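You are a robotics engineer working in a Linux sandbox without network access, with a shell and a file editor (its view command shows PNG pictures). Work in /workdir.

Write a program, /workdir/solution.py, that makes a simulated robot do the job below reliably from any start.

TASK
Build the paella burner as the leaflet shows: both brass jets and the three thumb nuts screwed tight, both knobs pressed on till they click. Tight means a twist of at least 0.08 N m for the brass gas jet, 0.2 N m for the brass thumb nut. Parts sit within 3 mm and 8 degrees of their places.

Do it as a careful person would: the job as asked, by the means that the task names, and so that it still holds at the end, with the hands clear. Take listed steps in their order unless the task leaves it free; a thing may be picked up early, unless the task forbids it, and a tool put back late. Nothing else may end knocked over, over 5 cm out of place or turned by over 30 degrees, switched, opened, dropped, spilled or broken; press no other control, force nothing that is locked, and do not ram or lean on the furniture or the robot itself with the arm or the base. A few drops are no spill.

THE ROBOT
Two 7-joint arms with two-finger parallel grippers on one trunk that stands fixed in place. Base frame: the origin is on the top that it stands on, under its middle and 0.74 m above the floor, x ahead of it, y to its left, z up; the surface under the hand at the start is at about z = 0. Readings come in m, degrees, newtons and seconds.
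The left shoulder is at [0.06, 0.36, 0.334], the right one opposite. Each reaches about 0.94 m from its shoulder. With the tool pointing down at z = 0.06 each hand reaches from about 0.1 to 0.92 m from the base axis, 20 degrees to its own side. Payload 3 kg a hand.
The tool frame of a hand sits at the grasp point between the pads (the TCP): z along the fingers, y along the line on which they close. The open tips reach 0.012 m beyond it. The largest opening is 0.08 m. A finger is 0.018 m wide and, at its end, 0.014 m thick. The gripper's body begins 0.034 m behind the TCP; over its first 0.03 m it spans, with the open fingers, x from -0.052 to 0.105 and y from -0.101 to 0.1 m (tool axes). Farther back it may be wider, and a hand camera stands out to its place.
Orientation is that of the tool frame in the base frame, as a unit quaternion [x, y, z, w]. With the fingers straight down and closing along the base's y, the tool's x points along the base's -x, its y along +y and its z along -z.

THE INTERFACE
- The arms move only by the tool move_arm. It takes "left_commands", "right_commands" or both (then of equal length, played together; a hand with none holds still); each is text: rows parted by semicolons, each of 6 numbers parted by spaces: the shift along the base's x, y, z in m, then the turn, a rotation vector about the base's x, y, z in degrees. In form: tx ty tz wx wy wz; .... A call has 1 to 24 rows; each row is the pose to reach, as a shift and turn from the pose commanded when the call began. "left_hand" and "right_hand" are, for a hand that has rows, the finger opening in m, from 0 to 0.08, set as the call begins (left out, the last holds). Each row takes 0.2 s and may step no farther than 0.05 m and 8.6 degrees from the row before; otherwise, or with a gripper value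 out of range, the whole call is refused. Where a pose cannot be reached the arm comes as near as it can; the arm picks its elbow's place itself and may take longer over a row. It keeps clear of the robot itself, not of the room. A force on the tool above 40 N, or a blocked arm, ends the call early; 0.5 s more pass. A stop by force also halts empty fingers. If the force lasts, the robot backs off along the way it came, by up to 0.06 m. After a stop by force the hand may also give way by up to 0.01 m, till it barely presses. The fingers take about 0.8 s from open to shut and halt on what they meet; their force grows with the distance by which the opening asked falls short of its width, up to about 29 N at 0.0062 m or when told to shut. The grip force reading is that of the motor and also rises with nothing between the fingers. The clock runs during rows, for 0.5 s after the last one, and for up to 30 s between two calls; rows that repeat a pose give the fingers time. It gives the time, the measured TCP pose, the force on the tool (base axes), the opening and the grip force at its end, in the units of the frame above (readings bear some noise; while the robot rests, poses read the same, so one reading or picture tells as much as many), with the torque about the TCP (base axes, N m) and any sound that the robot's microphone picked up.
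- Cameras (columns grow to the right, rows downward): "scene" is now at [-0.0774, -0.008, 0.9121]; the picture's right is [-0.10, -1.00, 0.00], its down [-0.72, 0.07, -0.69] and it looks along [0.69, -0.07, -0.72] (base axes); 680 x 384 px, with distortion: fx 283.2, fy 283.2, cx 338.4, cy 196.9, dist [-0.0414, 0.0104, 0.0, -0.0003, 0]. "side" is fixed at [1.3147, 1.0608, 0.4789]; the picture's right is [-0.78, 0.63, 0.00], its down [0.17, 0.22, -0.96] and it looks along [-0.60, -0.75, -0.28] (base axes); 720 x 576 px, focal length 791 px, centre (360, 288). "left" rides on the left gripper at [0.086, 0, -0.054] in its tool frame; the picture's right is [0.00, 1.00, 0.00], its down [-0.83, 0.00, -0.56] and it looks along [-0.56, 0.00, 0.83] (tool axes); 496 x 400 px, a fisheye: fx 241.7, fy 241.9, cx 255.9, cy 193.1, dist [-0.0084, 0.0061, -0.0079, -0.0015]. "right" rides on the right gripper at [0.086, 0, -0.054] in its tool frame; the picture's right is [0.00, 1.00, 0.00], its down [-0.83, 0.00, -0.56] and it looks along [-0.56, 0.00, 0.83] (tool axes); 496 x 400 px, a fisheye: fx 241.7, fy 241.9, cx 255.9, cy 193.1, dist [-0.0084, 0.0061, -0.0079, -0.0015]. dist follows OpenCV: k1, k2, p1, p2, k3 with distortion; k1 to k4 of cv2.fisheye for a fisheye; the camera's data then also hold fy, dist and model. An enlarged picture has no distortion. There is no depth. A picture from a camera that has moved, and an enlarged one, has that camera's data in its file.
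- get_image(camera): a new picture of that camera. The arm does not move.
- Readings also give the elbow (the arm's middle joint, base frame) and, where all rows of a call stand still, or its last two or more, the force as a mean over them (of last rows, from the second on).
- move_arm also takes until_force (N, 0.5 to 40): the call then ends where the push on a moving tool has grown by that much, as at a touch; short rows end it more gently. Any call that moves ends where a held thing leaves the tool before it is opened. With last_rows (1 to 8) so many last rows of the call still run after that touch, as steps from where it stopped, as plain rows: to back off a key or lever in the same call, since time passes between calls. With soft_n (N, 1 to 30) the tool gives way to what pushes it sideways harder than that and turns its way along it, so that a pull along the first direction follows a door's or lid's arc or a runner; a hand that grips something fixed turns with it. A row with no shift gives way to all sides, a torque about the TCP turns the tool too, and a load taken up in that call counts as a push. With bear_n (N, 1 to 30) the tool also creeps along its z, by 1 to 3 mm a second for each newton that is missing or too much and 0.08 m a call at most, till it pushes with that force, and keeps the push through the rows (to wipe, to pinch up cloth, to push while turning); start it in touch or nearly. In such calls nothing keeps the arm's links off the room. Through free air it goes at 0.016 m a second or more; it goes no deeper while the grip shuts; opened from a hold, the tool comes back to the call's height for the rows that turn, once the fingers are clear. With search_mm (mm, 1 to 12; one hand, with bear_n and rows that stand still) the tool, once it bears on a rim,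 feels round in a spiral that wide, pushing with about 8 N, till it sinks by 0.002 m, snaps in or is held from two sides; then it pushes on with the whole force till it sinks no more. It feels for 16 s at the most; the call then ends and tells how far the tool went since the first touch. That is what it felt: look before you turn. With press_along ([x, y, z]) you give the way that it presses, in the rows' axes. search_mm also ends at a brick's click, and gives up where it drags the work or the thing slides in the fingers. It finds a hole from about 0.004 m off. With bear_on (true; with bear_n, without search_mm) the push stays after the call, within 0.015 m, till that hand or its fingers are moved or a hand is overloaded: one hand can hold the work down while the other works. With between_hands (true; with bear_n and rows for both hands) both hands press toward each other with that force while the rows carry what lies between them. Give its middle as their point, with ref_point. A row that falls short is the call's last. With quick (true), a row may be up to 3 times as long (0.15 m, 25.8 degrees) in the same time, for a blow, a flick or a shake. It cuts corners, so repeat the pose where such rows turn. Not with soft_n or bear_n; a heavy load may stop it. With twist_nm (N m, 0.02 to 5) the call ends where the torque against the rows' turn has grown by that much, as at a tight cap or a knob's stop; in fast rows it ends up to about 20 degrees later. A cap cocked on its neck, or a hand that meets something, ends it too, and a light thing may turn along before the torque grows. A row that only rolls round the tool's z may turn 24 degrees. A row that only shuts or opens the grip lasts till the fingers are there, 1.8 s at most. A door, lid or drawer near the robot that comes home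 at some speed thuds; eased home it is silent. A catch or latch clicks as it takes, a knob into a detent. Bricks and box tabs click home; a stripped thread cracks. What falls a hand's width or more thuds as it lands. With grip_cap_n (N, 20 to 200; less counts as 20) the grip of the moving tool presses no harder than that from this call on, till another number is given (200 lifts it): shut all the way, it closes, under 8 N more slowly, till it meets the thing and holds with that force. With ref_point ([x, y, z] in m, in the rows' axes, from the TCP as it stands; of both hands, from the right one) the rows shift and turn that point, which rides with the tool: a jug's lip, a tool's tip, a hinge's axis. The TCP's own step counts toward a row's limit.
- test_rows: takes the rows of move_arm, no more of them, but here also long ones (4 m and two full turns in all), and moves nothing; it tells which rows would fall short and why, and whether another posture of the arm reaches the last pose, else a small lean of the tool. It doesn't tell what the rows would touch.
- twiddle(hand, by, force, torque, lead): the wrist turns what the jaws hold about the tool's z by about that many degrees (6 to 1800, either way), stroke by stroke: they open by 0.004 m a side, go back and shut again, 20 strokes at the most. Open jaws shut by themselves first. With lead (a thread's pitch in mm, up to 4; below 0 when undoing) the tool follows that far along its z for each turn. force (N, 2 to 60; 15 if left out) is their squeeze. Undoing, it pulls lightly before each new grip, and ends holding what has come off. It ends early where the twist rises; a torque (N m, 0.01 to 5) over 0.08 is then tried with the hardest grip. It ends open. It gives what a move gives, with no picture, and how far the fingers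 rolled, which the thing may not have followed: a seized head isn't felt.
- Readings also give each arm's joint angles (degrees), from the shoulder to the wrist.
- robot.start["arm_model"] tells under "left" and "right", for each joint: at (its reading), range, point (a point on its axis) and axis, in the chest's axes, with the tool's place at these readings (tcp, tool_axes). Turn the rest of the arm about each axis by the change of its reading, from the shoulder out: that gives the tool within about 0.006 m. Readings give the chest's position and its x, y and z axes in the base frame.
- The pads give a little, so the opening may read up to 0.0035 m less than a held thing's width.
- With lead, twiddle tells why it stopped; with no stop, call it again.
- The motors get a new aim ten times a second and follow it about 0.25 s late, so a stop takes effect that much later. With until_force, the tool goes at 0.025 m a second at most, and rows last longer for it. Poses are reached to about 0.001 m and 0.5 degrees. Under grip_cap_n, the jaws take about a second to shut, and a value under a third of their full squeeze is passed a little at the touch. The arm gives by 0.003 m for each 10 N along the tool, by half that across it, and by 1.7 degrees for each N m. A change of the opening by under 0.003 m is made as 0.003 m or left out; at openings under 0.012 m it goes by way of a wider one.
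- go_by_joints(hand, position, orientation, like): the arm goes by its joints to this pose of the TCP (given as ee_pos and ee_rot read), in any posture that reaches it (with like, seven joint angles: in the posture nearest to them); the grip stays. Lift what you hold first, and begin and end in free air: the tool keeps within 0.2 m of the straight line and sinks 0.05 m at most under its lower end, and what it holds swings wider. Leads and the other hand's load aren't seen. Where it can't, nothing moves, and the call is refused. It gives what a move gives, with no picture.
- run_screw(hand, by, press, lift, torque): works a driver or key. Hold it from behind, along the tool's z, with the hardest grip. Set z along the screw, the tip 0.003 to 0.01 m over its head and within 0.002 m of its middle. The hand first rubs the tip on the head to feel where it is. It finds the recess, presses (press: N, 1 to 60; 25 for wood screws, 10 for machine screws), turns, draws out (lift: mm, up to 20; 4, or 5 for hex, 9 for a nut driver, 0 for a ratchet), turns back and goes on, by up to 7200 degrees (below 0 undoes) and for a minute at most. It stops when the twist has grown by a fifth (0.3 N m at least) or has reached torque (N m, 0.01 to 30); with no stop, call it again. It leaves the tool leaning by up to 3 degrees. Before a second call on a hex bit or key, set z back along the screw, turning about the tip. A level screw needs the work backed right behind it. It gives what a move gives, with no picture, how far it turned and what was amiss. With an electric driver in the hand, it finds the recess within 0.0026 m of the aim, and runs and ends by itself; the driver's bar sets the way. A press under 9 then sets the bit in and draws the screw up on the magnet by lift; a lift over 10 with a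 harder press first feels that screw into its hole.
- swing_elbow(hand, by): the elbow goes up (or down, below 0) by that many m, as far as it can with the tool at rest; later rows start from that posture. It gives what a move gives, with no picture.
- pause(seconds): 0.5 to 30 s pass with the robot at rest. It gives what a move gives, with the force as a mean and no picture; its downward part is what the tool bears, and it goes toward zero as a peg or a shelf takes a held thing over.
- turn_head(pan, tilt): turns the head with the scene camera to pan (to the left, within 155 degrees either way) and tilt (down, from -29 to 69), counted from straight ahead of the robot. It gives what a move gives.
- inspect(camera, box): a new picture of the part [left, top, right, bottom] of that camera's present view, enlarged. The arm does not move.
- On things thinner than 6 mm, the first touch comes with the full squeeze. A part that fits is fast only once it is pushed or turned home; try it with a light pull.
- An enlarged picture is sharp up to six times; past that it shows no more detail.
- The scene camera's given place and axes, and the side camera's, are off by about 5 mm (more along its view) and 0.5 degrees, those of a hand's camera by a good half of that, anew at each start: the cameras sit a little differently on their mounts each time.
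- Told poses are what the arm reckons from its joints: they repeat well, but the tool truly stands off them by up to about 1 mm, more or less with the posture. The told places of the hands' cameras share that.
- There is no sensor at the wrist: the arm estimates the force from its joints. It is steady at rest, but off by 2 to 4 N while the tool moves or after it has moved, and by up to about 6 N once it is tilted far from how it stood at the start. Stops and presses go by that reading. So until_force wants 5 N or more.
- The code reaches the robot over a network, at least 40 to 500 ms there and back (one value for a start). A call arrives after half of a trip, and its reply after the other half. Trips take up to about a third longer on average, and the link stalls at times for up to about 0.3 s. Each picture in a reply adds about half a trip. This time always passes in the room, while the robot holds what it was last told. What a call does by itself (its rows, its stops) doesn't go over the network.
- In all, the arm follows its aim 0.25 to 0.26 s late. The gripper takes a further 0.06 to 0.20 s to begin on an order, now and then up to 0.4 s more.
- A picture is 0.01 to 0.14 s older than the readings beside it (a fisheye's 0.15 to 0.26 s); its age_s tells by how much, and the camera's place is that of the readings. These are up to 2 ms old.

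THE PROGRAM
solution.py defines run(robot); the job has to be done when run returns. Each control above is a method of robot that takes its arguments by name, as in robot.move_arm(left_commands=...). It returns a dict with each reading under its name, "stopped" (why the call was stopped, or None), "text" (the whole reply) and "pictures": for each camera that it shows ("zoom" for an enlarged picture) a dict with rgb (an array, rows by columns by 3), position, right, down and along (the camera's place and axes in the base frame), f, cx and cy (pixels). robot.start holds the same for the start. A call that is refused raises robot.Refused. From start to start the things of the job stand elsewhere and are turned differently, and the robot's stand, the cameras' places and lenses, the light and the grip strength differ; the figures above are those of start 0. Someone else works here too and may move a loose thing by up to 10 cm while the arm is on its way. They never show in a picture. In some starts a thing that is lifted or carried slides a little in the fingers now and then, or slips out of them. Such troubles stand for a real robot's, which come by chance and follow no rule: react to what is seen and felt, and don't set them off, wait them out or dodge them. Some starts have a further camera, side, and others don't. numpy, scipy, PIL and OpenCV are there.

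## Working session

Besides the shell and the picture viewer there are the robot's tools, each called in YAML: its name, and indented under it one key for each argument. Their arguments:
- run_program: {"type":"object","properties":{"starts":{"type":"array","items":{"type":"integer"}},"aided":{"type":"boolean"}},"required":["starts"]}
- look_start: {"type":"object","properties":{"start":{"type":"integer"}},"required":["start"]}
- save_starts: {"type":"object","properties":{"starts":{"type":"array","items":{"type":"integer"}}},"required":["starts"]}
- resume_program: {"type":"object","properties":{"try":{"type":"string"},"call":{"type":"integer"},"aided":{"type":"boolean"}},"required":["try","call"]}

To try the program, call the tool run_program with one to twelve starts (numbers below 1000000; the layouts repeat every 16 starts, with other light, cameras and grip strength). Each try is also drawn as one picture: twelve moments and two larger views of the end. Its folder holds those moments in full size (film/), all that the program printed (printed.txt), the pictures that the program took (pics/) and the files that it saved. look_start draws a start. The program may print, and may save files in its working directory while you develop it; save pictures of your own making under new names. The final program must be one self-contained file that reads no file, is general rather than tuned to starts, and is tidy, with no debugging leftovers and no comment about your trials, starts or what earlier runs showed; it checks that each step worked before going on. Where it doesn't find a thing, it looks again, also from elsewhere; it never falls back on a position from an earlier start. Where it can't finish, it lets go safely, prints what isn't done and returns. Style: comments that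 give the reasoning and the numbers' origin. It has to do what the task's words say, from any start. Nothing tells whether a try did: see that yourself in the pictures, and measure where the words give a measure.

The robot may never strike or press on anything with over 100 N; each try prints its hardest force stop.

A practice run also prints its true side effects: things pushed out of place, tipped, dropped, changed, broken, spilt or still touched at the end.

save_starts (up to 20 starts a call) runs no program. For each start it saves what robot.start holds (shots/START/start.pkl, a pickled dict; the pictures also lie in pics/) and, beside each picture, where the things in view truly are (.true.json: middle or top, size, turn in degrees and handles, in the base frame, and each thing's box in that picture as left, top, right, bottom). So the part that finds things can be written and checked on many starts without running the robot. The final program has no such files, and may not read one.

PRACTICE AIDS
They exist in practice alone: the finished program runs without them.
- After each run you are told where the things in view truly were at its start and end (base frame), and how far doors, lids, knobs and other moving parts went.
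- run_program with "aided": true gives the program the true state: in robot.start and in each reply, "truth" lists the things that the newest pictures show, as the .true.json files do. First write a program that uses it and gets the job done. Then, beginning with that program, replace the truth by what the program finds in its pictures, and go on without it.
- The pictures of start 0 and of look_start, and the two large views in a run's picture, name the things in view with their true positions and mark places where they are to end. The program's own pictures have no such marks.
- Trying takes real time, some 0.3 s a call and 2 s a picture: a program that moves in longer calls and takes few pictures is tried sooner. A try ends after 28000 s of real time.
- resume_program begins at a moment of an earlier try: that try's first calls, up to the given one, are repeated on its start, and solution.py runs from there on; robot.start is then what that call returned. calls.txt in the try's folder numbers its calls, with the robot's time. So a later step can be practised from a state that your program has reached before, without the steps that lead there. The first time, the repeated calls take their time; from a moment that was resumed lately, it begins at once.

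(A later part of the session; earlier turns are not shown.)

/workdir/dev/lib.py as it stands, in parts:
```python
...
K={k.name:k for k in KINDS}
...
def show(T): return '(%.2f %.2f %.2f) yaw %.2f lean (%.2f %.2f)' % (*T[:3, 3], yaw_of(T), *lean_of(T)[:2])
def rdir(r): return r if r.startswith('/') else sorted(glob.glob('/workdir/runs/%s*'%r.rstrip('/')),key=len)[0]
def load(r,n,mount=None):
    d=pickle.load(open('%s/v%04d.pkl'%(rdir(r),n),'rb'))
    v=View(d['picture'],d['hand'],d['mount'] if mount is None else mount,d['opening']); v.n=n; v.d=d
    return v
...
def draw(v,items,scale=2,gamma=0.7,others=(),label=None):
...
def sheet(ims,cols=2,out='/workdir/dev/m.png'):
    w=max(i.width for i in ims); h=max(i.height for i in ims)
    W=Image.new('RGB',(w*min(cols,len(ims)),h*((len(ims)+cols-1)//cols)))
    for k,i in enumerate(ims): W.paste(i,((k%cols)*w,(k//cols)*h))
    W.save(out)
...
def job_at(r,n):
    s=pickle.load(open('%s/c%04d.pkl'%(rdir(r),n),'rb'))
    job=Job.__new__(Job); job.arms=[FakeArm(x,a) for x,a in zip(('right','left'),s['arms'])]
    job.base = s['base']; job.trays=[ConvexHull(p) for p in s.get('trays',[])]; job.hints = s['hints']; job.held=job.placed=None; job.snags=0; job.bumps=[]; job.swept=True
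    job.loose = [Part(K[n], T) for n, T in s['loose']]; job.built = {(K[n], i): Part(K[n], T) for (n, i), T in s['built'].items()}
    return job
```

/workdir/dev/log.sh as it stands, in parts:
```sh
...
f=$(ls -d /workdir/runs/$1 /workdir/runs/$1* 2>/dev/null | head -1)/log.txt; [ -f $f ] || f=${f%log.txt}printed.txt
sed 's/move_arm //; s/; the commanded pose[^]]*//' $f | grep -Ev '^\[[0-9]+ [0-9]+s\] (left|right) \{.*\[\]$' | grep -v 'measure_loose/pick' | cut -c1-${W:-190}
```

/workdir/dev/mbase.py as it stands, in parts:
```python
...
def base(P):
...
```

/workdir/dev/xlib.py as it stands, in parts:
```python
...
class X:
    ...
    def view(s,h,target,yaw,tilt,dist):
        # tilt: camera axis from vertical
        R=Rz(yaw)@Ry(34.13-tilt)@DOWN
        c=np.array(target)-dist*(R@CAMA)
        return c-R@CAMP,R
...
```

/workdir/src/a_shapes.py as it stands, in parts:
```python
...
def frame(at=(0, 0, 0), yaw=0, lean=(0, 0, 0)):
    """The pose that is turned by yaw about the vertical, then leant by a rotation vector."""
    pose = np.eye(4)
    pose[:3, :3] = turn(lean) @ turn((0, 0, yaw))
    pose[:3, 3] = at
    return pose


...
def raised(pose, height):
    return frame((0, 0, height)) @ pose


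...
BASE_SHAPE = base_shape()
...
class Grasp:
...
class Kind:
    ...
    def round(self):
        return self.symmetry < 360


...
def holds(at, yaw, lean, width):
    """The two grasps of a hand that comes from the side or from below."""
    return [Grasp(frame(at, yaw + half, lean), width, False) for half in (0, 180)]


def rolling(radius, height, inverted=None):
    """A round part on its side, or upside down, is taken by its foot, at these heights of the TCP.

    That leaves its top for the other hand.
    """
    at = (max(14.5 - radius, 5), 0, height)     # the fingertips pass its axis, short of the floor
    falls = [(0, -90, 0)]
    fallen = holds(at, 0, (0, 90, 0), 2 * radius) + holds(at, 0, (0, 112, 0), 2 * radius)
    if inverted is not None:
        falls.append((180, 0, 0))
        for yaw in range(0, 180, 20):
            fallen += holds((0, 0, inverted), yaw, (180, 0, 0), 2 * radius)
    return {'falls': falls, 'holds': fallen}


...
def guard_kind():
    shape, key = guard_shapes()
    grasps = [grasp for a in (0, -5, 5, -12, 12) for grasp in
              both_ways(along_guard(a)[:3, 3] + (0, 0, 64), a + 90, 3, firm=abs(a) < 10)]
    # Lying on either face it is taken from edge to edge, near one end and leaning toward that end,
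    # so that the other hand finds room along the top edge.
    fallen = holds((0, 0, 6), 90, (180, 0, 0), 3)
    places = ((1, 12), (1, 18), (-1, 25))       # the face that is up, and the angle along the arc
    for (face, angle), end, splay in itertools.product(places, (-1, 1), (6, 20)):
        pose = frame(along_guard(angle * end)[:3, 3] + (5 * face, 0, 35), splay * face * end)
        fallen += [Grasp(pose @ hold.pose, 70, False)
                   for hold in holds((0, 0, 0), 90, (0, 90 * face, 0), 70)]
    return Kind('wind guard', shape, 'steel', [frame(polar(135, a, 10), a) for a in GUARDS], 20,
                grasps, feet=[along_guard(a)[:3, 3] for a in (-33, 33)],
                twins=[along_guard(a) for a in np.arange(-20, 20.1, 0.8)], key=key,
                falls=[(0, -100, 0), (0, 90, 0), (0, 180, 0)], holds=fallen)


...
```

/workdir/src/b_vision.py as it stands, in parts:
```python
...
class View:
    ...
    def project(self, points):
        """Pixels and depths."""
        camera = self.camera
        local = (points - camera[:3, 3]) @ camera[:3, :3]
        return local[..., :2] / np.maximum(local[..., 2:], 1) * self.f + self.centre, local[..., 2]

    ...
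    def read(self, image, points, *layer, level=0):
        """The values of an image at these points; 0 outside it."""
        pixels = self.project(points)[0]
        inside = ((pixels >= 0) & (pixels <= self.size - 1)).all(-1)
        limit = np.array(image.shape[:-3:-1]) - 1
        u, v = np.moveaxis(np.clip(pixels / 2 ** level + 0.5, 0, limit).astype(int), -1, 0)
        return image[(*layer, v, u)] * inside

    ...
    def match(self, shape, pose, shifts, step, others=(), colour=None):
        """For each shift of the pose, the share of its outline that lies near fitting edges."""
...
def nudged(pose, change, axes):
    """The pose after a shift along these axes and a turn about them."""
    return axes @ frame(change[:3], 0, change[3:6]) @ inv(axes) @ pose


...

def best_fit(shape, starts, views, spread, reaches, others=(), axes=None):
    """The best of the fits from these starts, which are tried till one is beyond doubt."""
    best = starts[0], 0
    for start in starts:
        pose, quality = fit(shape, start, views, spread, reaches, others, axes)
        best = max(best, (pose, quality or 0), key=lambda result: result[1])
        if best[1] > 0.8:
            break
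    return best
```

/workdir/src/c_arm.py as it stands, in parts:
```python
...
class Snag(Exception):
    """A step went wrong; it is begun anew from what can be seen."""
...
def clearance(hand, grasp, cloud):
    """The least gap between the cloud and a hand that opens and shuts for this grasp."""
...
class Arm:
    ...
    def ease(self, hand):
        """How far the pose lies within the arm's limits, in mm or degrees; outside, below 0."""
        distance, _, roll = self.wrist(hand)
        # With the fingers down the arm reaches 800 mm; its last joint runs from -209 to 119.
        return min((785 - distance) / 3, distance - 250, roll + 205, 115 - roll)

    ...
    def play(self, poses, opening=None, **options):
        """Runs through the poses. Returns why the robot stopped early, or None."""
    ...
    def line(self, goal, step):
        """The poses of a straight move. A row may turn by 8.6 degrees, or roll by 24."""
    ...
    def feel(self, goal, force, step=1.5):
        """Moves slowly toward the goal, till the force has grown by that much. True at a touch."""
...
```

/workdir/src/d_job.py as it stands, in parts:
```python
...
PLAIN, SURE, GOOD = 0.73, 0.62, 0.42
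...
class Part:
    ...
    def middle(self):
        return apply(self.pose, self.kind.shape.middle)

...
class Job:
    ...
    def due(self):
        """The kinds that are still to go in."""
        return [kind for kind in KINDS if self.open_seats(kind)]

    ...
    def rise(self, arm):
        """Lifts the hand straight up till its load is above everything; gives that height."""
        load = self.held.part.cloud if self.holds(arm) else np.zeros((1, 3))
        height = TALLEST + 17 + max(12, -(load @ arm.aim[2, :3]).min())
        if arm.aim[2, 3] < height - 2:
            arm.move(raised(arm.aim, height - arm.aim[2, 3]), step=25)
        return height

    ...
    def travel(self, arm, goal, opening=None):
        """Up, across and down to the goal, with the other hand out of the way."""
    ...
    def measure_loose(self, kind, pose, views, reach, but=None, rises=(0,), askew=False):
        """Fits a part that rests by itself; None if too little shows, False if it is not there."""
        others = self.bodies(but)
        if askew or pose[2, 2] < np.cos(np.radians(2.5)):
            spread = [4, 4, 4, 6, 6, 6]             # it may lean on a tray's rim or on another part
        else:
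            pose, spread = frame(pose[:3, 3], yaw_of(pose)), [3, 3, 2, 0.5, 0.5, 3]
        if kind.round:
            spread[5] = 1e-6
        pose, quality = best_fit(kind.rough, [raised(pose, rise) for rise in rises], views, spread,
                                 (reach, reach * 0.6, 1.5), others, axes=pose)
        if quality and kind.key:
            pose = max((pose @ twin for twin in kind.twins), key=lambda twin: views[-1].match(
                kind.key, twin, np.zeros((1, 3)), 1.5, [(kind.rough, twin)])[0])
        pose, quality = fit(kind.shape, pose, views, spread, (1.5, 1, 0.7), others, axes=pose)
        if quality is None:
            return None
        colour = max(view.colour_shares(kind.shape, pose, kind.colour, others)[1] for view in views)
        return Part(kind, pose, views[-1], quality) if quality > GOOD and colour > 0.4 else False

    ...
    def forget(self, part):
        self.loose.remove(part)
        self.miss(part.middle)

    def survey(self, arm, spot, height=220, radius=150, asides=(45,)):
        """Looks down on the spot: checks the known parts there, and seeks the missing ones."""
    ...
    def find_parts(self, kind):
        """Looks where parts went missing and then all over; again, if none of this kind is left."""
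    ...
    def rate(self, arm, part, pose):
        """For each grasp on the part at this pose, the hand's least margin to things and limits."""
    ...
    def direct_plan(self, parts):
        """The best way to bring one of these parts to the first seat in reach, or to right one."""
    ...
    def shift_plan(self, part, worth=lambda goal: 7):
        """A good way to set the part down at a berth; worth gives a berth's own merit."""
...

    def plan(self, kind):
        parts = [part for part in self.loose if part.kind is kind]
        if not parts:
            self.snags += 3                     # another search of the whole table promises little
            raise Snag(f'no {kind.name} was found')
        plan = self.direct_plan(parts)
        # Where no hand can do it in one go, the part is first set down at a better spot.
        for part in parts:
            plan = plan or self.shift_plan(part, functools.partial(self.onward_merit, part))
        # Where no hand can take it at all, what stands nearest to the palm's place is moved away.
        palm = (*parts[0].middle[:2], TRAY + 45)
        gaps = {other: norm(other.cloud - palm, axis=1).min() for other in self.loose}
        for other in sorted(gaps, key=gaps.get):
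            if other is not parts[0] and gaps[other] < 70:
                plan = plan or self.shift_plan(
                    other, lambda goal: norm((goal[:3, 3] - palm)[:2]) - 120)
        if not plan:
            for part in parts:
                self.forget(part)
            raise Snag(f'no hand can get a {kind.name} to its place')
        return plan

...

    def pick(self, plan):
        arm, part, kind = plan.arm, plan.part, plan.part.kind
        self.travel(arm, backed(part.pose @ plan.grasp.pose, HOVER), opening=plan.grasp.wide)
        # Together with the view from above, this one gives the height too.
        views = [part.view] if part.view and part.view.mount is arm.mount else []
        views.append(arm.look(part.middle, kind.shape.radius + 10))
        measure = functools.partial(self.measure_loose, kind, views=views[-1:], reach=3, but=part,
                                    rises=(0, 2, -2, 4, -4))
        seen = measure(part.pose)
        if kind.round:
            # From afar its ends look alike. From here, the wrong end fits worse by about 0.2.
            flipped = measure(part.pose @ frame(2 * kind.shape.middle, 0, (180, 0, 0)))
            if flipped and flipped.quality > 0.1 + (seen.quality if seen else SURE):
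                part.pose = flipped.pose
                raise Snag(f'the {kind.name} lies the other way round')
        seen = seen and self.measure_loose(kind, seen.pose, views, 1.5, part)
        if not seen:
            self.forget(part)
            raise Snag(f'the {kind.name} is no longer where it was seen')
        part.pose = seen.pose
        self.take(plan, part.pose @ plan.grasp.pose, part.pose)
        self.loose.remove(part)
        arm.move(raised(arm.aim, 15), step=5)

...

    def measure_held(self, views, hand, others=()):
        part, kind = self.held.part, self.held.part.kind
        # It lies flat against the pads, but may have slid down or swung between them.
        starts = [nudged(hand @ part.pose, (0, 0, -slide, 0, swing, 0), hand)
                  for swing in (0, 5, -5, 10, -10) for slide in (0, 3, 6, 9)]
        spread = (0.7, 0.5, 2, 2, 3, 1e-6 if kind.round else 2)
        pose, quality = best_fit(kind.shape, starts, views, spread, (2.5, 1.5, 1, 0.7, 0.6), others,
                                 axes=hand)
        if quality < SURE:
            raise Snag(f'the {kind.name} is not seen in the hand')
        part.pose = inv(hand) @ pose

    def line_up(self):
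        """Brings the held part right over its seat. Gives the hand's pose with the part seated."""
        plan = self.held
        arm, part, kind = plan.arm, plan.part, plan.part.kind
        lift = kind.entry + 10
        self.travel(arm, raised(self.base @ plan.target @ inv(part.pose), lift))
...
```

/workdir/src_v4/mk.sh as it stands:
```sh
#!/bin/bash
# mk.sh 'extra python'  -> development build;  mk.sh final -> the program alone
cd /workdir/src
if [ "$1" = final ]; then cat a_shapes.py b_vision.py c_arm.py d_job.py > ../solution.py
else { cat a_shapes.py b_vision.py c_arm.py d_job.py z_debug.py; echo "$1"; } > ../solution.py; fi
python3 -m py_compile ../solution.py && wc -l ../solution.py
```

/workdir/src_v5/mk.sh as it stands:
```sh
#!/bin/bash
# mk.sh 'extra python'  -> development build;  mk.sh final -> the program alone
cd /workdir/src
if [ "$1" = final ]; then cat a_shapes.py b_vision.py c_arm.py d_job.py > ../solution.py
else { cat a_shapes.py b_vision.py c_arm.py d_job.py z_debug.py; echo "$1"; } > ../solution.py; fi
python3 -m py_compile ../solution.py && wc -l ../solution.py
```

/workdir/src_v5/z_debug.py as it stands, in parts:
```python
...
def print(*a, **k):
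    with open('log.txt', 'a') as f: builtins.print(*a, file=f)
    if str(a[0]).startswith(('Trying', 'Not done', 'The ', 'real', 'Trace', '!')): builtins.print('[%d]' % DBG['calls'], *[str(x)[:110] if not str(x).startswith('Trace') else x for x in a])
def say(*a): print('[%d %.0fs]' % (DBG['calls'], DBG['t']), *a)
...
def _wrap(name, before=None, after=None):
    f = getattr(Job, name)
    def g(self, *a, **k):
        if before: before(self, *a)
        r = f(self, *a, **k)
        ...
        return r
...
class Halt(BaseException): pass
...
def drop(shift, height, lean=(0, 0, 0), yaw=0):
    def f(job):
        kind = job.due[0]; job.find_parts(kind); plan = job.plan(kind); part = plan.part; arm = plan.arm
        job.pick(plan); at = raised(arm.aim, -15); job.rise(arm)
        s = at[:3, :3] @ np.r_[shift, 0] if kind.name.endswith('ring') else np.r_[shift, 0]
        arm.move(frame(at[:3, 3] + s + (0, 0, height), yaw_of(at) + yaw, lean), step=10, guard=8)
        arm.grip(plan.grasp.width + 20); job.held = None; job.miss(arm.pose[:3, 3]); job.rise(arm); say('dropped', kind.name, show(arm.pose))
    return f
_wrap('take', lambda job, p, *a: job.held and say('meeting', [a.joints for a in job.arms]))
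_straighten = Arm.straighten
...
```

```bash
cd /workdir/src; cat > ../dev/ed.py <<'E'
def edit(f, pairs):
    s=open('/workdir/src/'+f).read()
    for a,b in pairs:
        if isinstance(a,tuple):
            i=s.index(a[0]); j=s.index(a[1],i); s=s[:i]+b+s[j:]; continue
        assert s.count(a)==1,(f,a,s.count(a))
        s=s.replace(a,b)
    open('/workdir/src/'+f,'w').write(s)
E
python3 - <<'E'
exec(open('/workdir/dev/ed.py').read())
edit('a_shapes.py',[
(("def rolling(","    if inverted is not None"),'''def rolling(radius, height, inverted=None):
    """A round part on its side, or upside down, is taken by its foot, at these heights of the TCP.

    That leaves its top for the other hand. A hold 12 mm higher serves to move it out of a corner.
    """
    x = max(14.5 - radius, 5)                   # the fingertips pass its axis, short of the floor
    falls, fallen = [(0, -90, 0)], []
    for z, lean in ((height, 90), (height, 112), (height + 12, 90)):
        fallen += holds((x, 0, z), 0, (0, lean, 0), 2 * radius)
'''),
("""                falls=[(0, -100, 0), (0, 90, 0), (0, 180, 0)], holds=fallen)
""","""                falls=[(0, -100, 0), (0, 90, 0), (0, 180, 0), (0, -125, 0)], holds=fallen)
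"""),
("""    return Kind('wind guard', shape,""","""    # It falls onto a face, onto its top edge, or aslant across the tray's rim.
    return Kind('wind guard', shape,"""),
])
edit('b_vision.py',[
("def best_fit(",'''def truest_twin(kind, pose, view):
    """Of the poses at which the part looks nearly the same, the one that its key shape confirms."""
    return max((pose @ twin for twin in kind.twins), key=lambda twin: view.match(
        kind.key, twin, np.zeros((1, 3)), 1.5, [(kind.rough, twin)])[0])


def best_fit('''),
])
edit('d_job.py',[
("""            pose = max((pose @ twin for twin in kind.twins), key=lambda twin: views[-1].match(
                kind.key, twin, np.zeros((1, 3)), 1.5, [(kind.rough, twin)])[0])
""","""            pose = truest_twin(kind, pose, views[-1])
"""),
(("    def plan(self, kind):","    def pick(self, plan):"),'''    def clearing_plan(self, part):
        """Moves away one of the fewest neighbours that keep the hands from the part."""
        loose = self.loose
        near = sorted((other for other in loose if other is not part),
                      key=lambda other: norm(other.cloud - part.middle, axis=1).min())[:5]

        def room(crowd=(), moved=()):
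            self.loose = [other for other in loose if other not in crowd] + list(moved)
            merit = max(self.rate(arm, part, part.pose).max() for arm in self.arms)
            self.loose = loose
            return merit

        # Only a plain gain counts, or the same neighbour would be moved again and again.
        needed = max(room(), 0) + 1.5
        for crowd in (crowd for k in (1, 2, 3) for crowd in itertools.combinations(near, k)):
            for other in crowd if room(crowd) > needed else ():
                plan = self.shift_plan(
                    other, lambda goal: room(crowd, [Part(other.kind, goal)]) - needed)
                if plan:
                    return plan
        return None

    def plan(self, parts):
        plan = self.direct_plan(parts)
        # Where no hand can do it in one go, the part is first set down at a better spot.
        for part in parts:
            plan = plan or self.shift_plan(part, functools.partial(self.onward_merit, part))
        for part in parts:
            plan = plan or self.clearing_plan(part)
        return plan

    # ------------------------------------------------------------------------------ handling

    def choose(self, kind):
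        """The plan for the next part of this kind, by what is known of the table."""
        self.find_parts(kind)
        parts = [part for part in self.loose if part.kind is kind]
        if not parts:
            self.snags += 3                     # another search of the whole table promises little
            raise Snag(f'no {kind.name} was found')
        plan = self.plan(parts)
        if not plan:
            self.drag(max(parts, key=lambda part: (part.fallen, self.way_out(part)[0])))
            for part in parts:
                self.forget(part)
            raise Snag(f'no hand could take a {kind.name} as it lay')
        return plan

    def fetch(self, kind):
        plan = self.choose(kind)
        # Somebody may have moved things since they were last seen.
        self.survey(plan.arm, plan.part.middle, 190, 125, (-90, 45) if plan.part.fallen else (45,))
        self.pick(self.choose(kind))

    def way_out(self, part):
        """The shift by 45 mm that takes the part farthest from things and rims, and its merit."""
        around, points = cKDTree(self.cloud(part.middle, 900, part)[:, :2]), part.cloud[:, :2]

        def merit(shift):
            there = points + shift[:2]
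            inset = max(-(there @ tray.equations[:, :2].T + tray.equations[:, 2]).max()
                        for tray in self.trays)
            return min(around.query(there)[0].min(), 30) + min(inset, 0)

        return max(((merit(shift / 3) + merit(shift), shift)
                    for shift in (polar(45, a) for a in range(0, 360, 20))), key=lambda way: way[0])

    def drag(self, part):
        """The last resort: the shut fingertips bear on the part and draw it toward free floor."""
        shift, cloud = self.way_out(part)[1], self.cloud(part.middle, 200, part)
        spot = (part.middle + shift * min(part.kind.shape.radius, 60) / 180)[:2]
        top = part.cloud[norm(part.cloud[:, :2] - spot, axis=1) < 14, 2].max(initial=0)
        tips = Grasp(np.eye(4), -8)             # fingers that stay shut
        room, arm, hand = max(
            ((min(arm.ease(hand), *(clearance(frame(s * shift) @ hand, tips, cloud) for s in (0, 1))),
              arm, hand) for arm in self.arms
             for hand in (frame((*spot, top + 12), yaw) for yaw in range(0, 360, 20))),
            key=lambda way: way[0])
        if top and room > 1:
            self.travel(arm, raised(hand, 15), opening=0)
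            if arm.feel(raised(hand, -8), 6):
                arm.play(arm.line(frame(shift) @ arm.aim, 2.5), bear_n=10)
                arm.aim = arm.pose
            self.rise(arm)

'''),
(("    def measure_held(","        if quality < SURE:\n            raise Snag(f'the {kind.name} is not seen in the hand')"),'''    def measure_held(self, views, hand, others=()):
        part, kind, firm = self.held.part, self.held.part.kind, self.held.grasp.firm
        # It lies flat against the pads, but may have slid down or swung between them, and three
        # times as far if it is held off its middle.
        starts = [nudged(hand @ part.pose, (0, 0, -slide, 0, swing, 0), hand)
                  for swing in (0, 5, -5, 10, -10) for slide in (0, 3, 6, 9)]
        give = 1 if firm else 3
        refit = functools.partial(
            best_fit, kind.shape, views=views, others=others, axes=hand,
            spread=(0.7 * give, 0.5, 2, 2, 3 * give, 1e-6 if kind.round else 2),
            reaches=(4, 2.5, 1.5, 1, 0.7, 0.6)[firm:])
        pose, quality = refit(starts)
        if kind.key and quality < 0.92:
            twin, better = refit([truest_twin(kind, pose, views[0])])
            if better > quality + 0.04:
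                pose, quality = twin, better
'''),
])
edit('z_debug.py',[
("kind = job.due[0]; job.find_parts(kind); plan = job.plan(kind);","kind = job.due[0]; plan = job.choose(kind);"),
("_wrap('take',","_wrap('drag', lambda job, p: say('drag', p.kind.name, show(p.pose), job.way_out(p)))\n_wrap('take',"),
])
E
cd ..; cat > dev/x12.py <<'E'
exec(open('/workdir/dev/lib.py').read())
for r,n,name in (('033_start1',168,'jet'),('033_start14',53,'jet'),('033_start11',710,'wind guard')):
    cs=sorted(int(f[-8:-4]) for f in glob.glob(rdir(r)+'/c*.pkl')); c=min(cs,key=lambda c:abs(c-n))
    job=job_at(r,c); kind=K[name]
    if r=='033_start14': job.loose.append(Part(kind,frame((656.11,-427.04,10.89),84.01,(89.2,-9.31,0)))) if sum(p.kind is kind for p in job.loose)<2 else 0
    if r=='033_start11': job.loose+=[Part(kind,frame((532.47,220.32,6.01),-177.6,(12.08,-89.66,0))),Part(kind,frame((452.1,203.37,5.78),-171.87,(14.22,-80.65,0)))]
    parts=[p for p in job.loose if p.kind is kind]
    print(r,c,[show(p.pose) for p in parts],[[job.rate(a,p,p.pose).max().round(1) for a in job.arms] for p in parts])
    t=time.time(); p=job.plan(parts); print('  plan',p and (p.part.kind.name,p.arm.side,round(p.merit,1),show(job.base@p.target),bool(p.onward)),'%.1fs'%(time.time()-t),[job.way_out(p) for p in parts])
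    t=time.time(); p=job.clearing_plan(parts[0]); print('  clear',p and (p.part.kind.name,show(p.part.pose),p.arm.side,round(p.merit,1),show(job.base@p.target)),'%.1fs'%(time.time()-t))
E
python3 dev/x12.py
```

```text
033_start1 166 ['(633.31 -426.05 9.92) yaw 99.77 lean (88.17 15.20)'] [[np.float64(5.3), np.float64(-37.9)]]
  plan ('jet', 'right', np.float64(1.2), '(647.11 -423.53 11.35) yaw -0.56 lean (-0.88 -90.00)', False) 5.6s [(np.float64(57.676158072335284), array([ 22.5 , -38.97,   0.  ]))]
  clear None 0.3s
033_start14 60 ['(657.12 -418.38 3.82) yaw 2.16 lean (-0.00 -0.01)', '(656.40 -427.24 11.24) yaw 82.93 lean (87.34 -10.82)'] [[np.float64(-0.8), np.float64(-65.3)], [np.float64(2.7), np.float64(-47.1)]]
  plan ('jet', 'right', np.float64(1.2), '(596.32 -321.60 11.35) yaw 2.07 lean (3.24 -89.94)', False) 16.3s [(np.float64(37.14870135558416), array([-42.29,  15.39,   0.  ])), (np.float64(42.72325103588071), array([-34.47, -28.93,   0.  ]))]
  clear ('jet', '(656.40 -427.24 11.24) yaw 82.93 lean (87.34 -10.82)', 'right', np.float64(3.3), '(593.65 -328.77 11.35) yaw -42.93 lean (-61.30 -65.89)') 0.2s
033_start11 709 ['(532.47 220.32 6.01) yaw -177.60 lean (12.08 -89.66)', '(452.10 203.37 5.78) yaw -171.87 lean (14.22 -80.65)'] [[np.float64(0.0), np.float64(0.0)], [np.float64(0.0), np.float64(0.0)]]
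  plan ('knob', 'left', np.float64(5.4), '(613.14 241.61 4.00) yaw 9.94 lean (0.00 0.00)', False) 4.3s [(np.float64(51.482870464732684), array([42.29, 15.39,  0.  ])), (np.float64(-5.434221647765482), array([42.29, 15.39,  0.  ]))]
  clear ('knob', '(636.94 278.80 2.15) yaw -0.05 lean (-0.01 -0.05)', 'left', np.float64(5.4), '(613.14 241.61 4.00) yaw 9.94 lean (0.00 0.00)') 2.1s
```

```bash
cd /workdir/src; python3 - <<'E'
exec(open('/workdir/dev/ed.py').read())
edit('d_job.py',[
(("        tips = Grasp(np.eye(4), -8)","        if top and room > 1:"),'''
        def room(way):
            arm, hand = way
            return min(arm.ease(hand), *(clearance(end, Grasp(hand, 0), cloud)
                                         for end in (hand, frame(shift) @ hand)))

        hands = [frame((*spot, top + 12), yaw) for yaw in range(0, 360, 20)]
        arm, hand = max(itertools.product(self.arms, hands), key=room)
'''),
("        if top and room > 1:","        if top and room((arm, hand)) > 1:"),
("arm.feel(raised(hand, -8), 6)","arm.feel(raised(hand, -12), 6)"),
])
E
cat > sab3.txt <<'E'
def SABOTAGE(job):
    r = np.random.default_rng(int(job.base[0, 3]) + 1000 * int(abs(job.base[1, 3])))
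    names = ['jet', 'air collar', 'large ring', 'pan rest', 'thumb nut', 'wind guard', 'knob']
    d = {str(n): drop(polar(r.uniform(0, 12), r.uniform(0, 360))[:2], r.uniform(30, 90), (*r.uniform(-14, 14, 2), 0), r.uniform(-12, 12)) for n in r.permutation(names)[:4]}
    return {n: f for n, f in d.items() if n in ('jet', 'wind guard')}
E
./mk.sh "$(cat sab3.txt)"
```

```text
1824 ../solution.py
```

run_program:
  starts: [1,3,11,13,14]
  aided: true

```text
start 1: the program ran to its end; ended at 620 s after 277 calls; force stops 0; side effects: none; picture: runs/034_start1/film.png
truly, at the start (base frame, m): paella burner base middle [0.525, -0.075, 0.045], turned 90.0 degrees; air collar middle [0.657, -0.36, 0.022], turned 90.0 degrees; small burner ring middle [0.506, -0.386, 0.019], turned -30.0 degrees; air collar middle [0.657, -0.295, 0.022], turned 90.0 degrees; large burner ring middle [0.506, -0.384, 0.019], turned 30.0 degrees; iron pan rest middle [0.599, 0.178, 0.022], turned 90.0 degrees; wind guard middle [0.541, 0.199, 0.039], turned 90.0 degrees; iron pan rest middle [0.599, 0.3, 0.022], turned 90.0 degrees; wind guard middle [0.486, 0.199, 0.039], turned 90.0 degrees; iron pan rest middle [0.659, 0.178, 0.022], turned 90.0 degrees; wind guard middle [0.431, 0.199, 0.039], turned 90.0 degrees; brass gas jet middle [0.657, -0.475, 0.014], turned 90.0 degrees; red gas knob middle [0.659, 0.267, 0.015], turned 90.0 degrees; brass gas jet middle [0.657, -0.42, 0.014], turned 90.0 degrees; red gas knob middle [0.659, 0.329, 0.015], turned 90.0 degrees; brass thumb nut middle [0.545, 0.329, 0.012], turned 90.0 degrees
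truly, at the end (base frame, m): paella burner base middle [0.525, -0.075, 0.045], turned 90.0 degrees; air collar middle [0.657, -0.36, 0.022], turned 90.0 degrees; small burner ring middle [0.506, -0.386, 0.019], turned -30.0 degrees; air collar middle [0.657, -0.295, 0.022], turned 90.0 degrees; large burner ring middle [0.506, -0.383, 0.019], turned 30.0 degrees; iron pan rest middle [0.596, 0.187, 0.022], turned 134.0 degrees; wind guard middle [0.541, 0.199, 0.039], turned 90.0 degrees; iron pan rest middle [0.599, 0.3, 0.022], turned 90.0 degrees; wind guard middle [0.486, 0.199, 0.039], turned 90.0 degrees; iron pan rest middle [0.659, 0.178, 0.022], turned 90.0 degrees; wind guard middle [0.431, 0.199, 0.039], turned 90.0 degrees; brass gas jet middle [0.625, 0.237, 0.014], turned -124.0 degrees; red gas knob middle [0.659, 0.267, 0.015], turned 90.0 degrees; brass gas jet middle [0.533, -0.095, 0.027], turned 108.0 degrees; red gas knob middle [0.659, 0.329, 0.015], turned 90.0 degrees; brass thumb nut middle [0.545, 0.329, 0.012], turned 90.0 degrees
[32] ! sabotage jet drop
[207] Trying again: no hand could take a jet as it lay.
[214] Trying again: no hand could take a jet as it lay.
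[222] Trying again: no hand could take a jet as it lay.
[230] Trying again: no hand could take a jet as it lay.
[238] Trying again: no hand could take a jet as it lay.
[247] Trying again: no hand could take a jet as it lay.
[257] Trying again: no hand could take a jet as it lay.
[266] Trying again: no hand could take a jet as it lay.
[275] Trying again: no hand could take a jet as it lay.
[277] Not done: 1 x jet, 2 x air collar, 1 x small ring, 1 x large ring, 3 x pan rest, 3 x thumb nut, 3 x wind guard
[277] real time 762 cpu 101 views 52 t 620

start 3: the program ran to its end; ended at 5146 s after 1990 calls; force stops 1, the hardest at 40 N; side effects: none; picture: runs/034_start3/film.png
truly, at the start (base frame, m): paella burner base middle [0.548, -0.074, 0.045], turned 90.0 degrees; air collar middle [0.657, -0.36, 0.022], turned 90.0 degrees; small burner ring middle [0.506, -0.386, 0.019], turned -30.0 degrees; air collar middle [0.657, -0.295, 0.022], turned 90.0 degrees; large burner ring middle [0.506, -0.384, 0.019], turned 30.0 degrees; iron pan rest middle [0.597, 0.176, 0.022], turned 90.0 degrees; wind guard middle [0.539, 0.197, 0.039], turned 90.0 degrees; iron pan rest middle [0.597, 0.298, 0.022], turned 90.0 degrees; wind guard middle [0.484, 0.197, 0.039], turned 90.0 degrees; iron pan rest middle [0.657, 0.176, 0.022], turned 90.0 degrees; wind guard middle [0.429, 0.197, 0.039], turned 90.0 degrees; brass gas jet middle [0.657, -0.475, 0.014], turned 90.0 degrees; red gas knob middle [0.657, 0.265, 0.015], turned 90.0 degrees; brass gas jet middle [0.657, -0.42, 0.014], turned 90.0 degrees; red gas knob middle [0.657, 0.327, 0.015], turned 90.0 degrees; brass thumb nut middle [0.543, 0.327, 0.012], turned 90.0 degrees
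truly, at the end (base frame, m): paella burner base middle [0.548, -0.074, 0.045], turned 90.0 degrees; air collar middle [0.556, -0.094, 0.028], turned 180.0 degrees; small burner ring middle [0.524, -0.075, 0.05], turned -30.0 degrees; air collar middle [0.596, -0.03, 0.028], turned 180.0 degrees; large burner ring middle [0.523, -0.072, 0.05], turned 30.0 degrees; iron pan rest middle [0.428, -0.074, 0.083], turned 180.0 degrees; wind guard middle [0.48, 0.193, 0.024], turned 95.0 degrees; iron pan rest middle [0.567, 0.006, 0.083], turned 60.0 degrees; wind guard middle [0.432, 0.192, 0.025], turned 96.0 degrees; iron pan rest middle [0.567, -0.154, 0.083], turned -60.0 degrees; wind guard middle [0.387, 0.196, 0.028], turned 88.0 degrees; brass gas jet middle [0.555, -0.094, 0.027], turned 72.0 degrees; red gas knob middle [0.457, -0.402, 0.015], turned 49.0 degrees; brass gas jet middle [0.597, -0.03, 0.027], turned -123.0 degrees; red gas knob middle [0.594, 0.286, 0.015], turned 95.0 degrees; brass thumb nut middle [0.581, 0.032, 0.085], turned 130.0 degrees
[32] ! sabotage jet drop
[670] ! sabotage wind guard drop
[1990] Not done: 3 x wind guard, 2 x knob
[1990] real time 7286 cpu 1762 views 325 t 5146

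start 11: the program ran to its end; ended at 1758 s after 850 calls; force stops 0; side effects: none; picture: runs/034_start11/film.png
truly, at the start (base frame, m): paella burner base middle [0.525, -0.075, 0.045], turned 90.0 degrees; air collar middle [0.657, -0.36, 0.022], turned 90.0 degrees; small burner ring middle [0.506, -0.386, 0.019], turned -30.0 degrees; air collar middle [0.657, -0.295, 0.022], turned 90.0 degrees; large burner ring middle [0.506, -0.384, 0.019], turned 30.0 degrees; iron pan rest middle [0.58, 0.188, 0.022], turned 92.0 degrees; wind guard middle [0.521, 0.206, 0.039], turned 92.0 degrees; iron pan rest middle [0.575, 0.31, 0.022], turned 92.0 degrees; wind guard middle [0.466, 0.204, 0.039], turned 92.0 degrees; iron pan rest middle [0.64, 0.19, 0.022], turned 92.0 degrees; wind guard middle [0.411, 0.202, 0.039], turned 92.0 degrees; brass gas jet middle [0.657, -0.475, 0.014], turned 90.0 degrees; red gas knob middle [0.636, 0.279, 0.015], turned 92.0 degrees; brass gas jet middle [0.657, -0.42, 0.014], turned 90.0 degrees; red gas knob middle [0.633, 0.341, 0.015], turned 92.0 degrees; brass thumb nut middle [0.519, 0.337, 0.012], turned 92.0 degrees
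truly, at the end (base frame, m): paella burner base middle [0.525, -0.075, 0.045], turned 90.0 degrees; air collar middle [0.533, -0.096, 0.028], turned 180.0 degrees; small burner ring middle [0.5, -0.076, 0.05], turned -30.0 degrees; air collar middle [0.575, -0.031, 0.028], turned -180.0 degrees; large burner ring middle [0.501, -0.073, 0.05], turned 30.0 degrees; iron pan rest middle [0.405, -0.076, 0.083], turned 180.0 degrees; wind guard middle [0.619, -0.075, 0.045], turned -90.0 degrees; iron pan rest middle [0.545, 0.005, 0.083], turned 61.0 degrees; wind guard middle [0.437, -0.18, 0.045], turned 150.0 degrees; iron pan rest middle [0.544, -0.156, 0.083], turned -60.0 degrees; wind guard middle [0.438, 0.03, 0.045], turned 30.0 degrees; brass gas jet middle [0.574, -0.031, 0.027], turned -2.0 degrees; red gas knob middle [0.672, -0.11, 0.047], turned 82.0 degrees; brass gas jet middle [0.533, -0.095, 0.027], turned 108.0 degrees; red gas knob middle [0.672, -0.04, 0.047], turned 72.0 degrees; brass thumb nut middle [0.559, 0.03, 0.085], turned 19.0 degrees
[33] ! sabotage jet drop
[556] Trying again: the fingers closed to 0.0 mm on the thumb nut.
[712] ! sabotage wind guard drop
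[850] The burner is built.
[850] real time 2682 cpu 151 views 144 t 1758

start 13: the program ran to its end; ended at 1695 s after 919 calls; force stops 0; side effects: none; picture: runs/034_start13/film.png
truly, at the start (base frame, m): paella burner base middle [0.521, 0.024, 0.045], turned 88.0 degrees; air collar middle [0.657, -0.26, 0.022], turned 90.0 degrees; small burner ring middle [0.506, -0.286, 0.019], turned -30.0 degrees; air collar middle [0.657, -0.195, 0.022], turned 90.0 degrees; large burner ring middle [0.506, -0.284, 0.019], turned 30.0 degrees; iron pan rest middle [0.597, 0.276, 0.022], turned 90.0 degrees; wind guard middle [0.539, 0.297, 0.039], turned 90.0 degrees; iron pan rest middle [0.597, 0.398, 0.022], turned 90.0 degrees; wind guard middle [0.484, 0.297, 0.039], turned 90.0 degrees; iron pan rest middle [0.657, 0.276, 0.022], turned 90.0 degrees; wind guard middle [0.429, 0.297, 0.039], turned 90.0 degrees; brass gas jet middle [0.657, -0.375, 0.014], turned 90.0 degrees; red gas knob middle [0.657, 0.365, 0.015], turned 90.0 degrees; brass gas jet middle [0.657, -0.32, 0.014], turned 90.0 degrees; red gas knob middle [0.657, 0.427, 0.015], turned 90.0 degrees; brass thumb nut middle [0.543, 0.427, 0.012], turned 90.0 degrees
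truly, at the end (base frame, m): paella burner base middle [0.52, 0.023, 0.045], turned 89.0 degrees; air collar middle [0.571, 0.066, 0.028], turned 180.0 degrees; small burner ring middle [0.496, 0.023, 0.05], turned -32.0 degrees; air collar middle [0.527, 0.003, 0.028], turned 92.0 degrees; large burner ring middle [0.496, 0.026, 0.05], turned 29.0 degrees; iron pan rest middle [0.401, 0.026, 0.083], turned 179.0 degrees; wind guard middle [0.436, 0.131, 0.045], turned 29.0 degrees; iron pan rest middle [0.542, 0.104, 0.083], turned 58.0 degrees; wind guard middle [0.43, -0.079, 0.045], turned 149.0 degrees; iron pan rest middle [0.538, -0.057, 0.083], turned -62.0 degrees; wind guard middle [0.615, 0.021, 0.045], turned -91.0 degrees; brass gas jet middle [0.571, 0.066, 0.027], turned -7.0 degrees; red gas knob middle [0.668, 0.055, 0.047], turned 70.0 degrees; brass gas jet middle [0.527, 0.003, 0.027], turned 40.0 degrees; red gas knob middle [0.666, -0.015, 0.047], turned 30.0 degrees; brass thumb nut middle [0.552, -0.083, 0.085], turned -168.0 degrees
[32] ! sabotage jet drop
[494] Trying again: the thumb nut is no longer where it was seen.
[749] ! sabotage wind guard drop
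[919] The burner is built.
[919] real time 2588 cpu 158 views 154 t 1695

start 14: the program ran to its end; ended at 1448 s after 777 calls; force stops 0; side effects: none; picture: runs/034_start14/film.png
truly, at the start (base frame, m): paella burner base middle [0.529, -0.077, 0.045], turned 92.0 degrees; air collar middle [0.657, -0.36, 0.022], turned 90.0 degrees; small burner ring middle [0.506, -0.386, 0.019], turned -30.0 degrees; air collar middle [0.657, -0.295, 0.022], turned 90.0 degrees; large burner ring middle [0.506, -0.384, 0.019], turned 30.0 degrees; iron pan rest middle [0.581, 0.197, 0.022], turned 93.0 degrees; wind guard middle [0.522, 0.215, 0.039], turned 93.0 degrees; iron pan rest middle [0.574, 0.319, 0.022], turned 93.0 degrees; wind guard middle [0.467, 0.212, 0.039], turned 93.0 degrees; iron pan rest middle [0.641, 0.2, 0.022], turned 93.0 degrees; wind guard middle [0.412, 0.208, 0.039], turned 93.0 degrees; brass gas jet middle [0.657, -0.475, 0.014], turned 90.0 degrees; red gas knob middle [0.636, 0.289, 0.015], turned 93.0 degrees; brass gas jet middle [0.657, -0.42, 0.014], turned 90.0 degrees; red gas knob middle [0.633, 0.351, 0.015], turned 93.0 degrees; brass thumb nut middle [0.519, 0.345, 0.012], turned 93.0 degrees
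truly, at the end (base frame, m): paella burner base middle [0.528, -0.077, 0.045], turned 92.0 degrees; air collar middle [0.537, -0.096, 0.028], turned -180.0 degrees; small burner ring middle [0.504, -0.079, 0.05], turned -28.0 degrees; air collar middle [0.576, -0.031, 0.028], turned 180.0 degrees; large burner ring middle [0.505, -0.076, 0.05], turned 32.0 degrees; iron pan rest middle [0.408, -0.081, 0.083], turned -178.0 degrees; wind guard middle [0.623, -0.074, 0.045], turned -88.0 degrees; iron pan rest middle [0.545, 0.004, 0.083], turned 62.0 degrees; wind guard middle [0.444, -0.184, 0.045], turned 152.0 degrees; iron pan rest middle [0.55, -0.157, 0.083], turned -58.0 degrees; wind guard middle [0.438, 0.025, 0.045], turned 32.0 degrees; brass gas jet middle [0.537, -0.097, 0.027], turned 80.0 degrees; red gas knob middle [0.676, -0.107, 0.047], turned 81.0 degrees; brass gas jet middle [0.576, -0.031, 0.027], turned -124.0 degrees; red gas knob middle [0.674, -0.037, 0.047], turned 73.0 degrees; brass thumb nut middle [0.559, 0.03, 0.085], turned 134.0 degrees
[777] The burner is built.
[777] real time 2231 cpu 101 views 136 t 1448
```

```bash
cd /workdir; F='detect.* q |\] pick |Trying|dropped|drag|meeting|until_force'; echo == 1; awk '/^\[1[5-9][0-9] /{f=1} f' runs/034_start1/log.txt | grep -E "$F" | sed 's/move_arm //; s/ F \[.*//; s/np.float64//g' | cut -c1-200 | head -17; echo == 3; awk '/sabotage wind/{f=1} f' runs/034_start3/log.txt | grep -E 'detect.* q |\] pick |Trying|dropped|drag' | sed 's/ lean ([-0-9. ]*) ->/ ->/' | cut -c1-170 | head -14; grep -B3 -A2 'above 40\|40 N' runs/034_start3/log.txt | cut -c1-260 | head
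```

```text
== 1
[163 306s] pick jet right seat None merit 1.2 onward (639.04 -484.20 19.16) yaw -49.85 lean (-0.64 -0.53) -> (639.04 -484.20 19.16) yaw -49.85 lean (-0.64 -0.53)
[177 336s] meeting [[16.3, 4.9, 16.0, 129.0, 65.7, 39.3, 71.1], [28.0, -2.6, -2.8, 132.5, 63.2, 47.2, -109.2]]
[188 368s] left {'until_force': 6} (625.70 238.20 24.80) yaw 180.00 lean (-0.34 -0.00) w 13.9
[193 380s] pick pan rest left seat None merit 1.0  (598.81 152.85 42.47) yaw -0.29 lean (0.09 0.13) -> (612.97 170.03 42.50) yaw 44.51 lean (0.00 0.00)
[206 411s] left {'until_force': 6} (613.50 170.30 45.60) yaw 44.31 lean (0.42 0.79) w 29.5
[207 412s] drag jet (625.26 238.12 4.04) yaw 179.51 lean (0.02 -0.00) ((24.7913163978736), array([ -7.81, -44.32,   0.  ]))
Trying again: no hand could take a jet as it lay.
[214 427s]   detect jet [212, 214] 3s ['(624.94 238.17 4.04) yaw -0.48 lean (0.36 0.23) q 0.88']
[214 427s] drag jet (624.94 238.17 4.04) yaw -0.48 lean (0.36 0.23) ((24.050881760008764), array([ -7.81, -44.32,   0.  ]))
Trying again: no hand could take a jet as it lay.
[222 451s]   detect jet [220, 222] 4s ['(624.83 237.94 3.77) yaw -0.44 lean (0.24 0.32) q 0.87']
[222 451s] drag jet (624.83 237.94 3.77) yaw -0.44 lean (0.24 0.32) ((24.058996761762476), array([ -7.81, -44.32,   0.  ]))
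Trying again: no hand could take a jet as it lay.
[230 478s]   detect jet [228, 230] 4s ['(624.80 238.23 3.78) yaw -0.47 lean (0.07 -0.01) q 0.88']
[230 478s] drag jet (624.80 238.23 3.78) yaw -0.47 lean (0.07 -0.01) ((23.92642710342649), array([ -7.81, -44.32,   0.  ]))
Trying again: no hand could take a jet as it lay.
[238 502s]   detect jet [236, 238] 3s ['(624.91 238.22 4.20) yaw -0.48 lean (0.07 0.13) q 0.89']
== 3
[670 1130s] pick wind guard left seat 0 merit 8.0  (524.96 208.49 67.72) yaw 84.39 -> (655.03 -87.18 73.91) yaw -95.28 lean (-0.03 0.05)
[681 1148s] dropped wind guard (525.10 206.80 149.50) yaw 76.92 lean (-0.78 13.16)
[687 1159s]   detect wind guard [685, 687] 62s ['(511.05 194.60 5.82) yaw -172.29 lean (6.10 -81.33) q 0.83 FALLEN']
[717 1292s]   detect wind guard [715, 717] 47s ['(462.81 195.49 5.91) yaw -174.89 lean (8.55 -79.56) q 0.83 FALLEN']
[725 1367s] pick knob left seat None merit 5.3  (659.01 264.07 20.50) yaw -30.25 -> (594.28 245.62 22.00) yaw -10.28 lean (0.00 0.00)
[739 1431s] pick knob left seat None merit 5.3  (594.14 245.55 20.96) yaw -10.28 -> (594.28 235.62 22.00) yaw -10.28 lean (0.00 0.00)
[753 1475s] pick knob left seat None merit 5.3  (595.18 235.85 21.08) yaw -10.28 -> (594.28 245.62 22.00) yaw -10.28 lean (0.00 0.00)
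[767 1519s] pick knob left seat None merit 5.3  (595.09 245.51 21.02) yaw -10.28 -> (594.28 235.62 22.00) yaw -10.28 lean (0.00 0.00)
[781 1562s] pick knob left seat None merit 5.3  (594.00 235.50 21.00) yaw -10.28 -> (594.28 235.62 22.00) yaw -10.28 lean (0.00 0.00)
[793 1599s] pick knob left seat None merit 5.3  (594.64 235.56 21.02) yaw -10.28 -> (594.28 245.62 22.00) yaw -10.28 lean (0.00 0.00)
[807 1642s] pick knob left seat None merit 5.3  (594.75 245.52 21.05) yaw -10.28 -> (594.28 245.62 22.00) yaw -10.28 lean (0.00 0.00)
[819 1680s] pick knob left seat None merit 5.3  (594.45 245.54 21.12) yaw -10.28 -> (594.28 245.62 22.00) yaw -10.28 lean (0.00 0.00)
[831 1718s] pick knob left seat None merit 5.3  (594.74 245.05 21.10) yaw -10.28 -> (594.28 245.62 22.00) yaw -10.28 lean (0.00 0.00)
[843 1756s] pick knob left seat None merit 5.3  (594.44 245.69 21.13) yaw -10.28 -> (594.28 245.62 22.00) yaw -10.28 lean (0.00 0.00)
[72 184s] == checkpoint held
[77 193s]   fit#359 (0 of 1) measure_held jet [76, 77] (0.06 0.03 -15.98) yaw 9.62 lean (0.30 -0.63) q 0.83
[77 193s]   fit#360 measure_base/line_up/insert/advance base [76, 77] (520.76 -74.03 -0.28) yaw 0.23 lean (-0.01 0.03) q 0.83
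[79 197s] move_arm right {'until_force': 6} (555.40 -94.00 36.40) yaw -19.34 lean (0.02 0.81) w 13.9 F [0.2, -0.6, 0.4] T [0.01, 0.2, 0.06] ['stopped in row 7 (right hand): the force on the tool passed its limit at 40 N (the readings are from after the stop); 
[80 198s] == checkpoint secure
[83 200s]   fit#361 measure_base/secure/advance base [82, 83] (520.49 -74.40 -0.16) yaw 0.30 lean (-0.03 0.07) q 0.8
```

```bash
cd /workdir; cat > dev/x13.py <<'E'
exec(open('/workdir/dev/lib.py').read())
ims=[]
for r in ('034_start1','034_start13'):
    job=job_at(r,sorted(int(f[-8:-4]) for f in glob.glob(rdir(r)+'/c*.pkl'))[3]); ns=sorted(int(f[-8:-4]) for f in glob.glob(rdir(r)+'/v*.pkl'))
    v=load(r,ns[0]); im=draw(v,[(BASE_SHAPE,job.base)],1); d=ImageDraw.Draw(im); c=job.centre
    P=[(370,c-150,0),(720,c-150,0),(720,c+150,0),(370,c+150,0),(370,c-150,0)]
    d.line([tuple(p) for p in v.project(np.array(P,float))[0]],fill=(0,255,0)); ims.append(im.resize((im.width*640//im.height,640)))
sheet(ims,2)
E
python3 dev/x13.py
```

```text
(no output)
```

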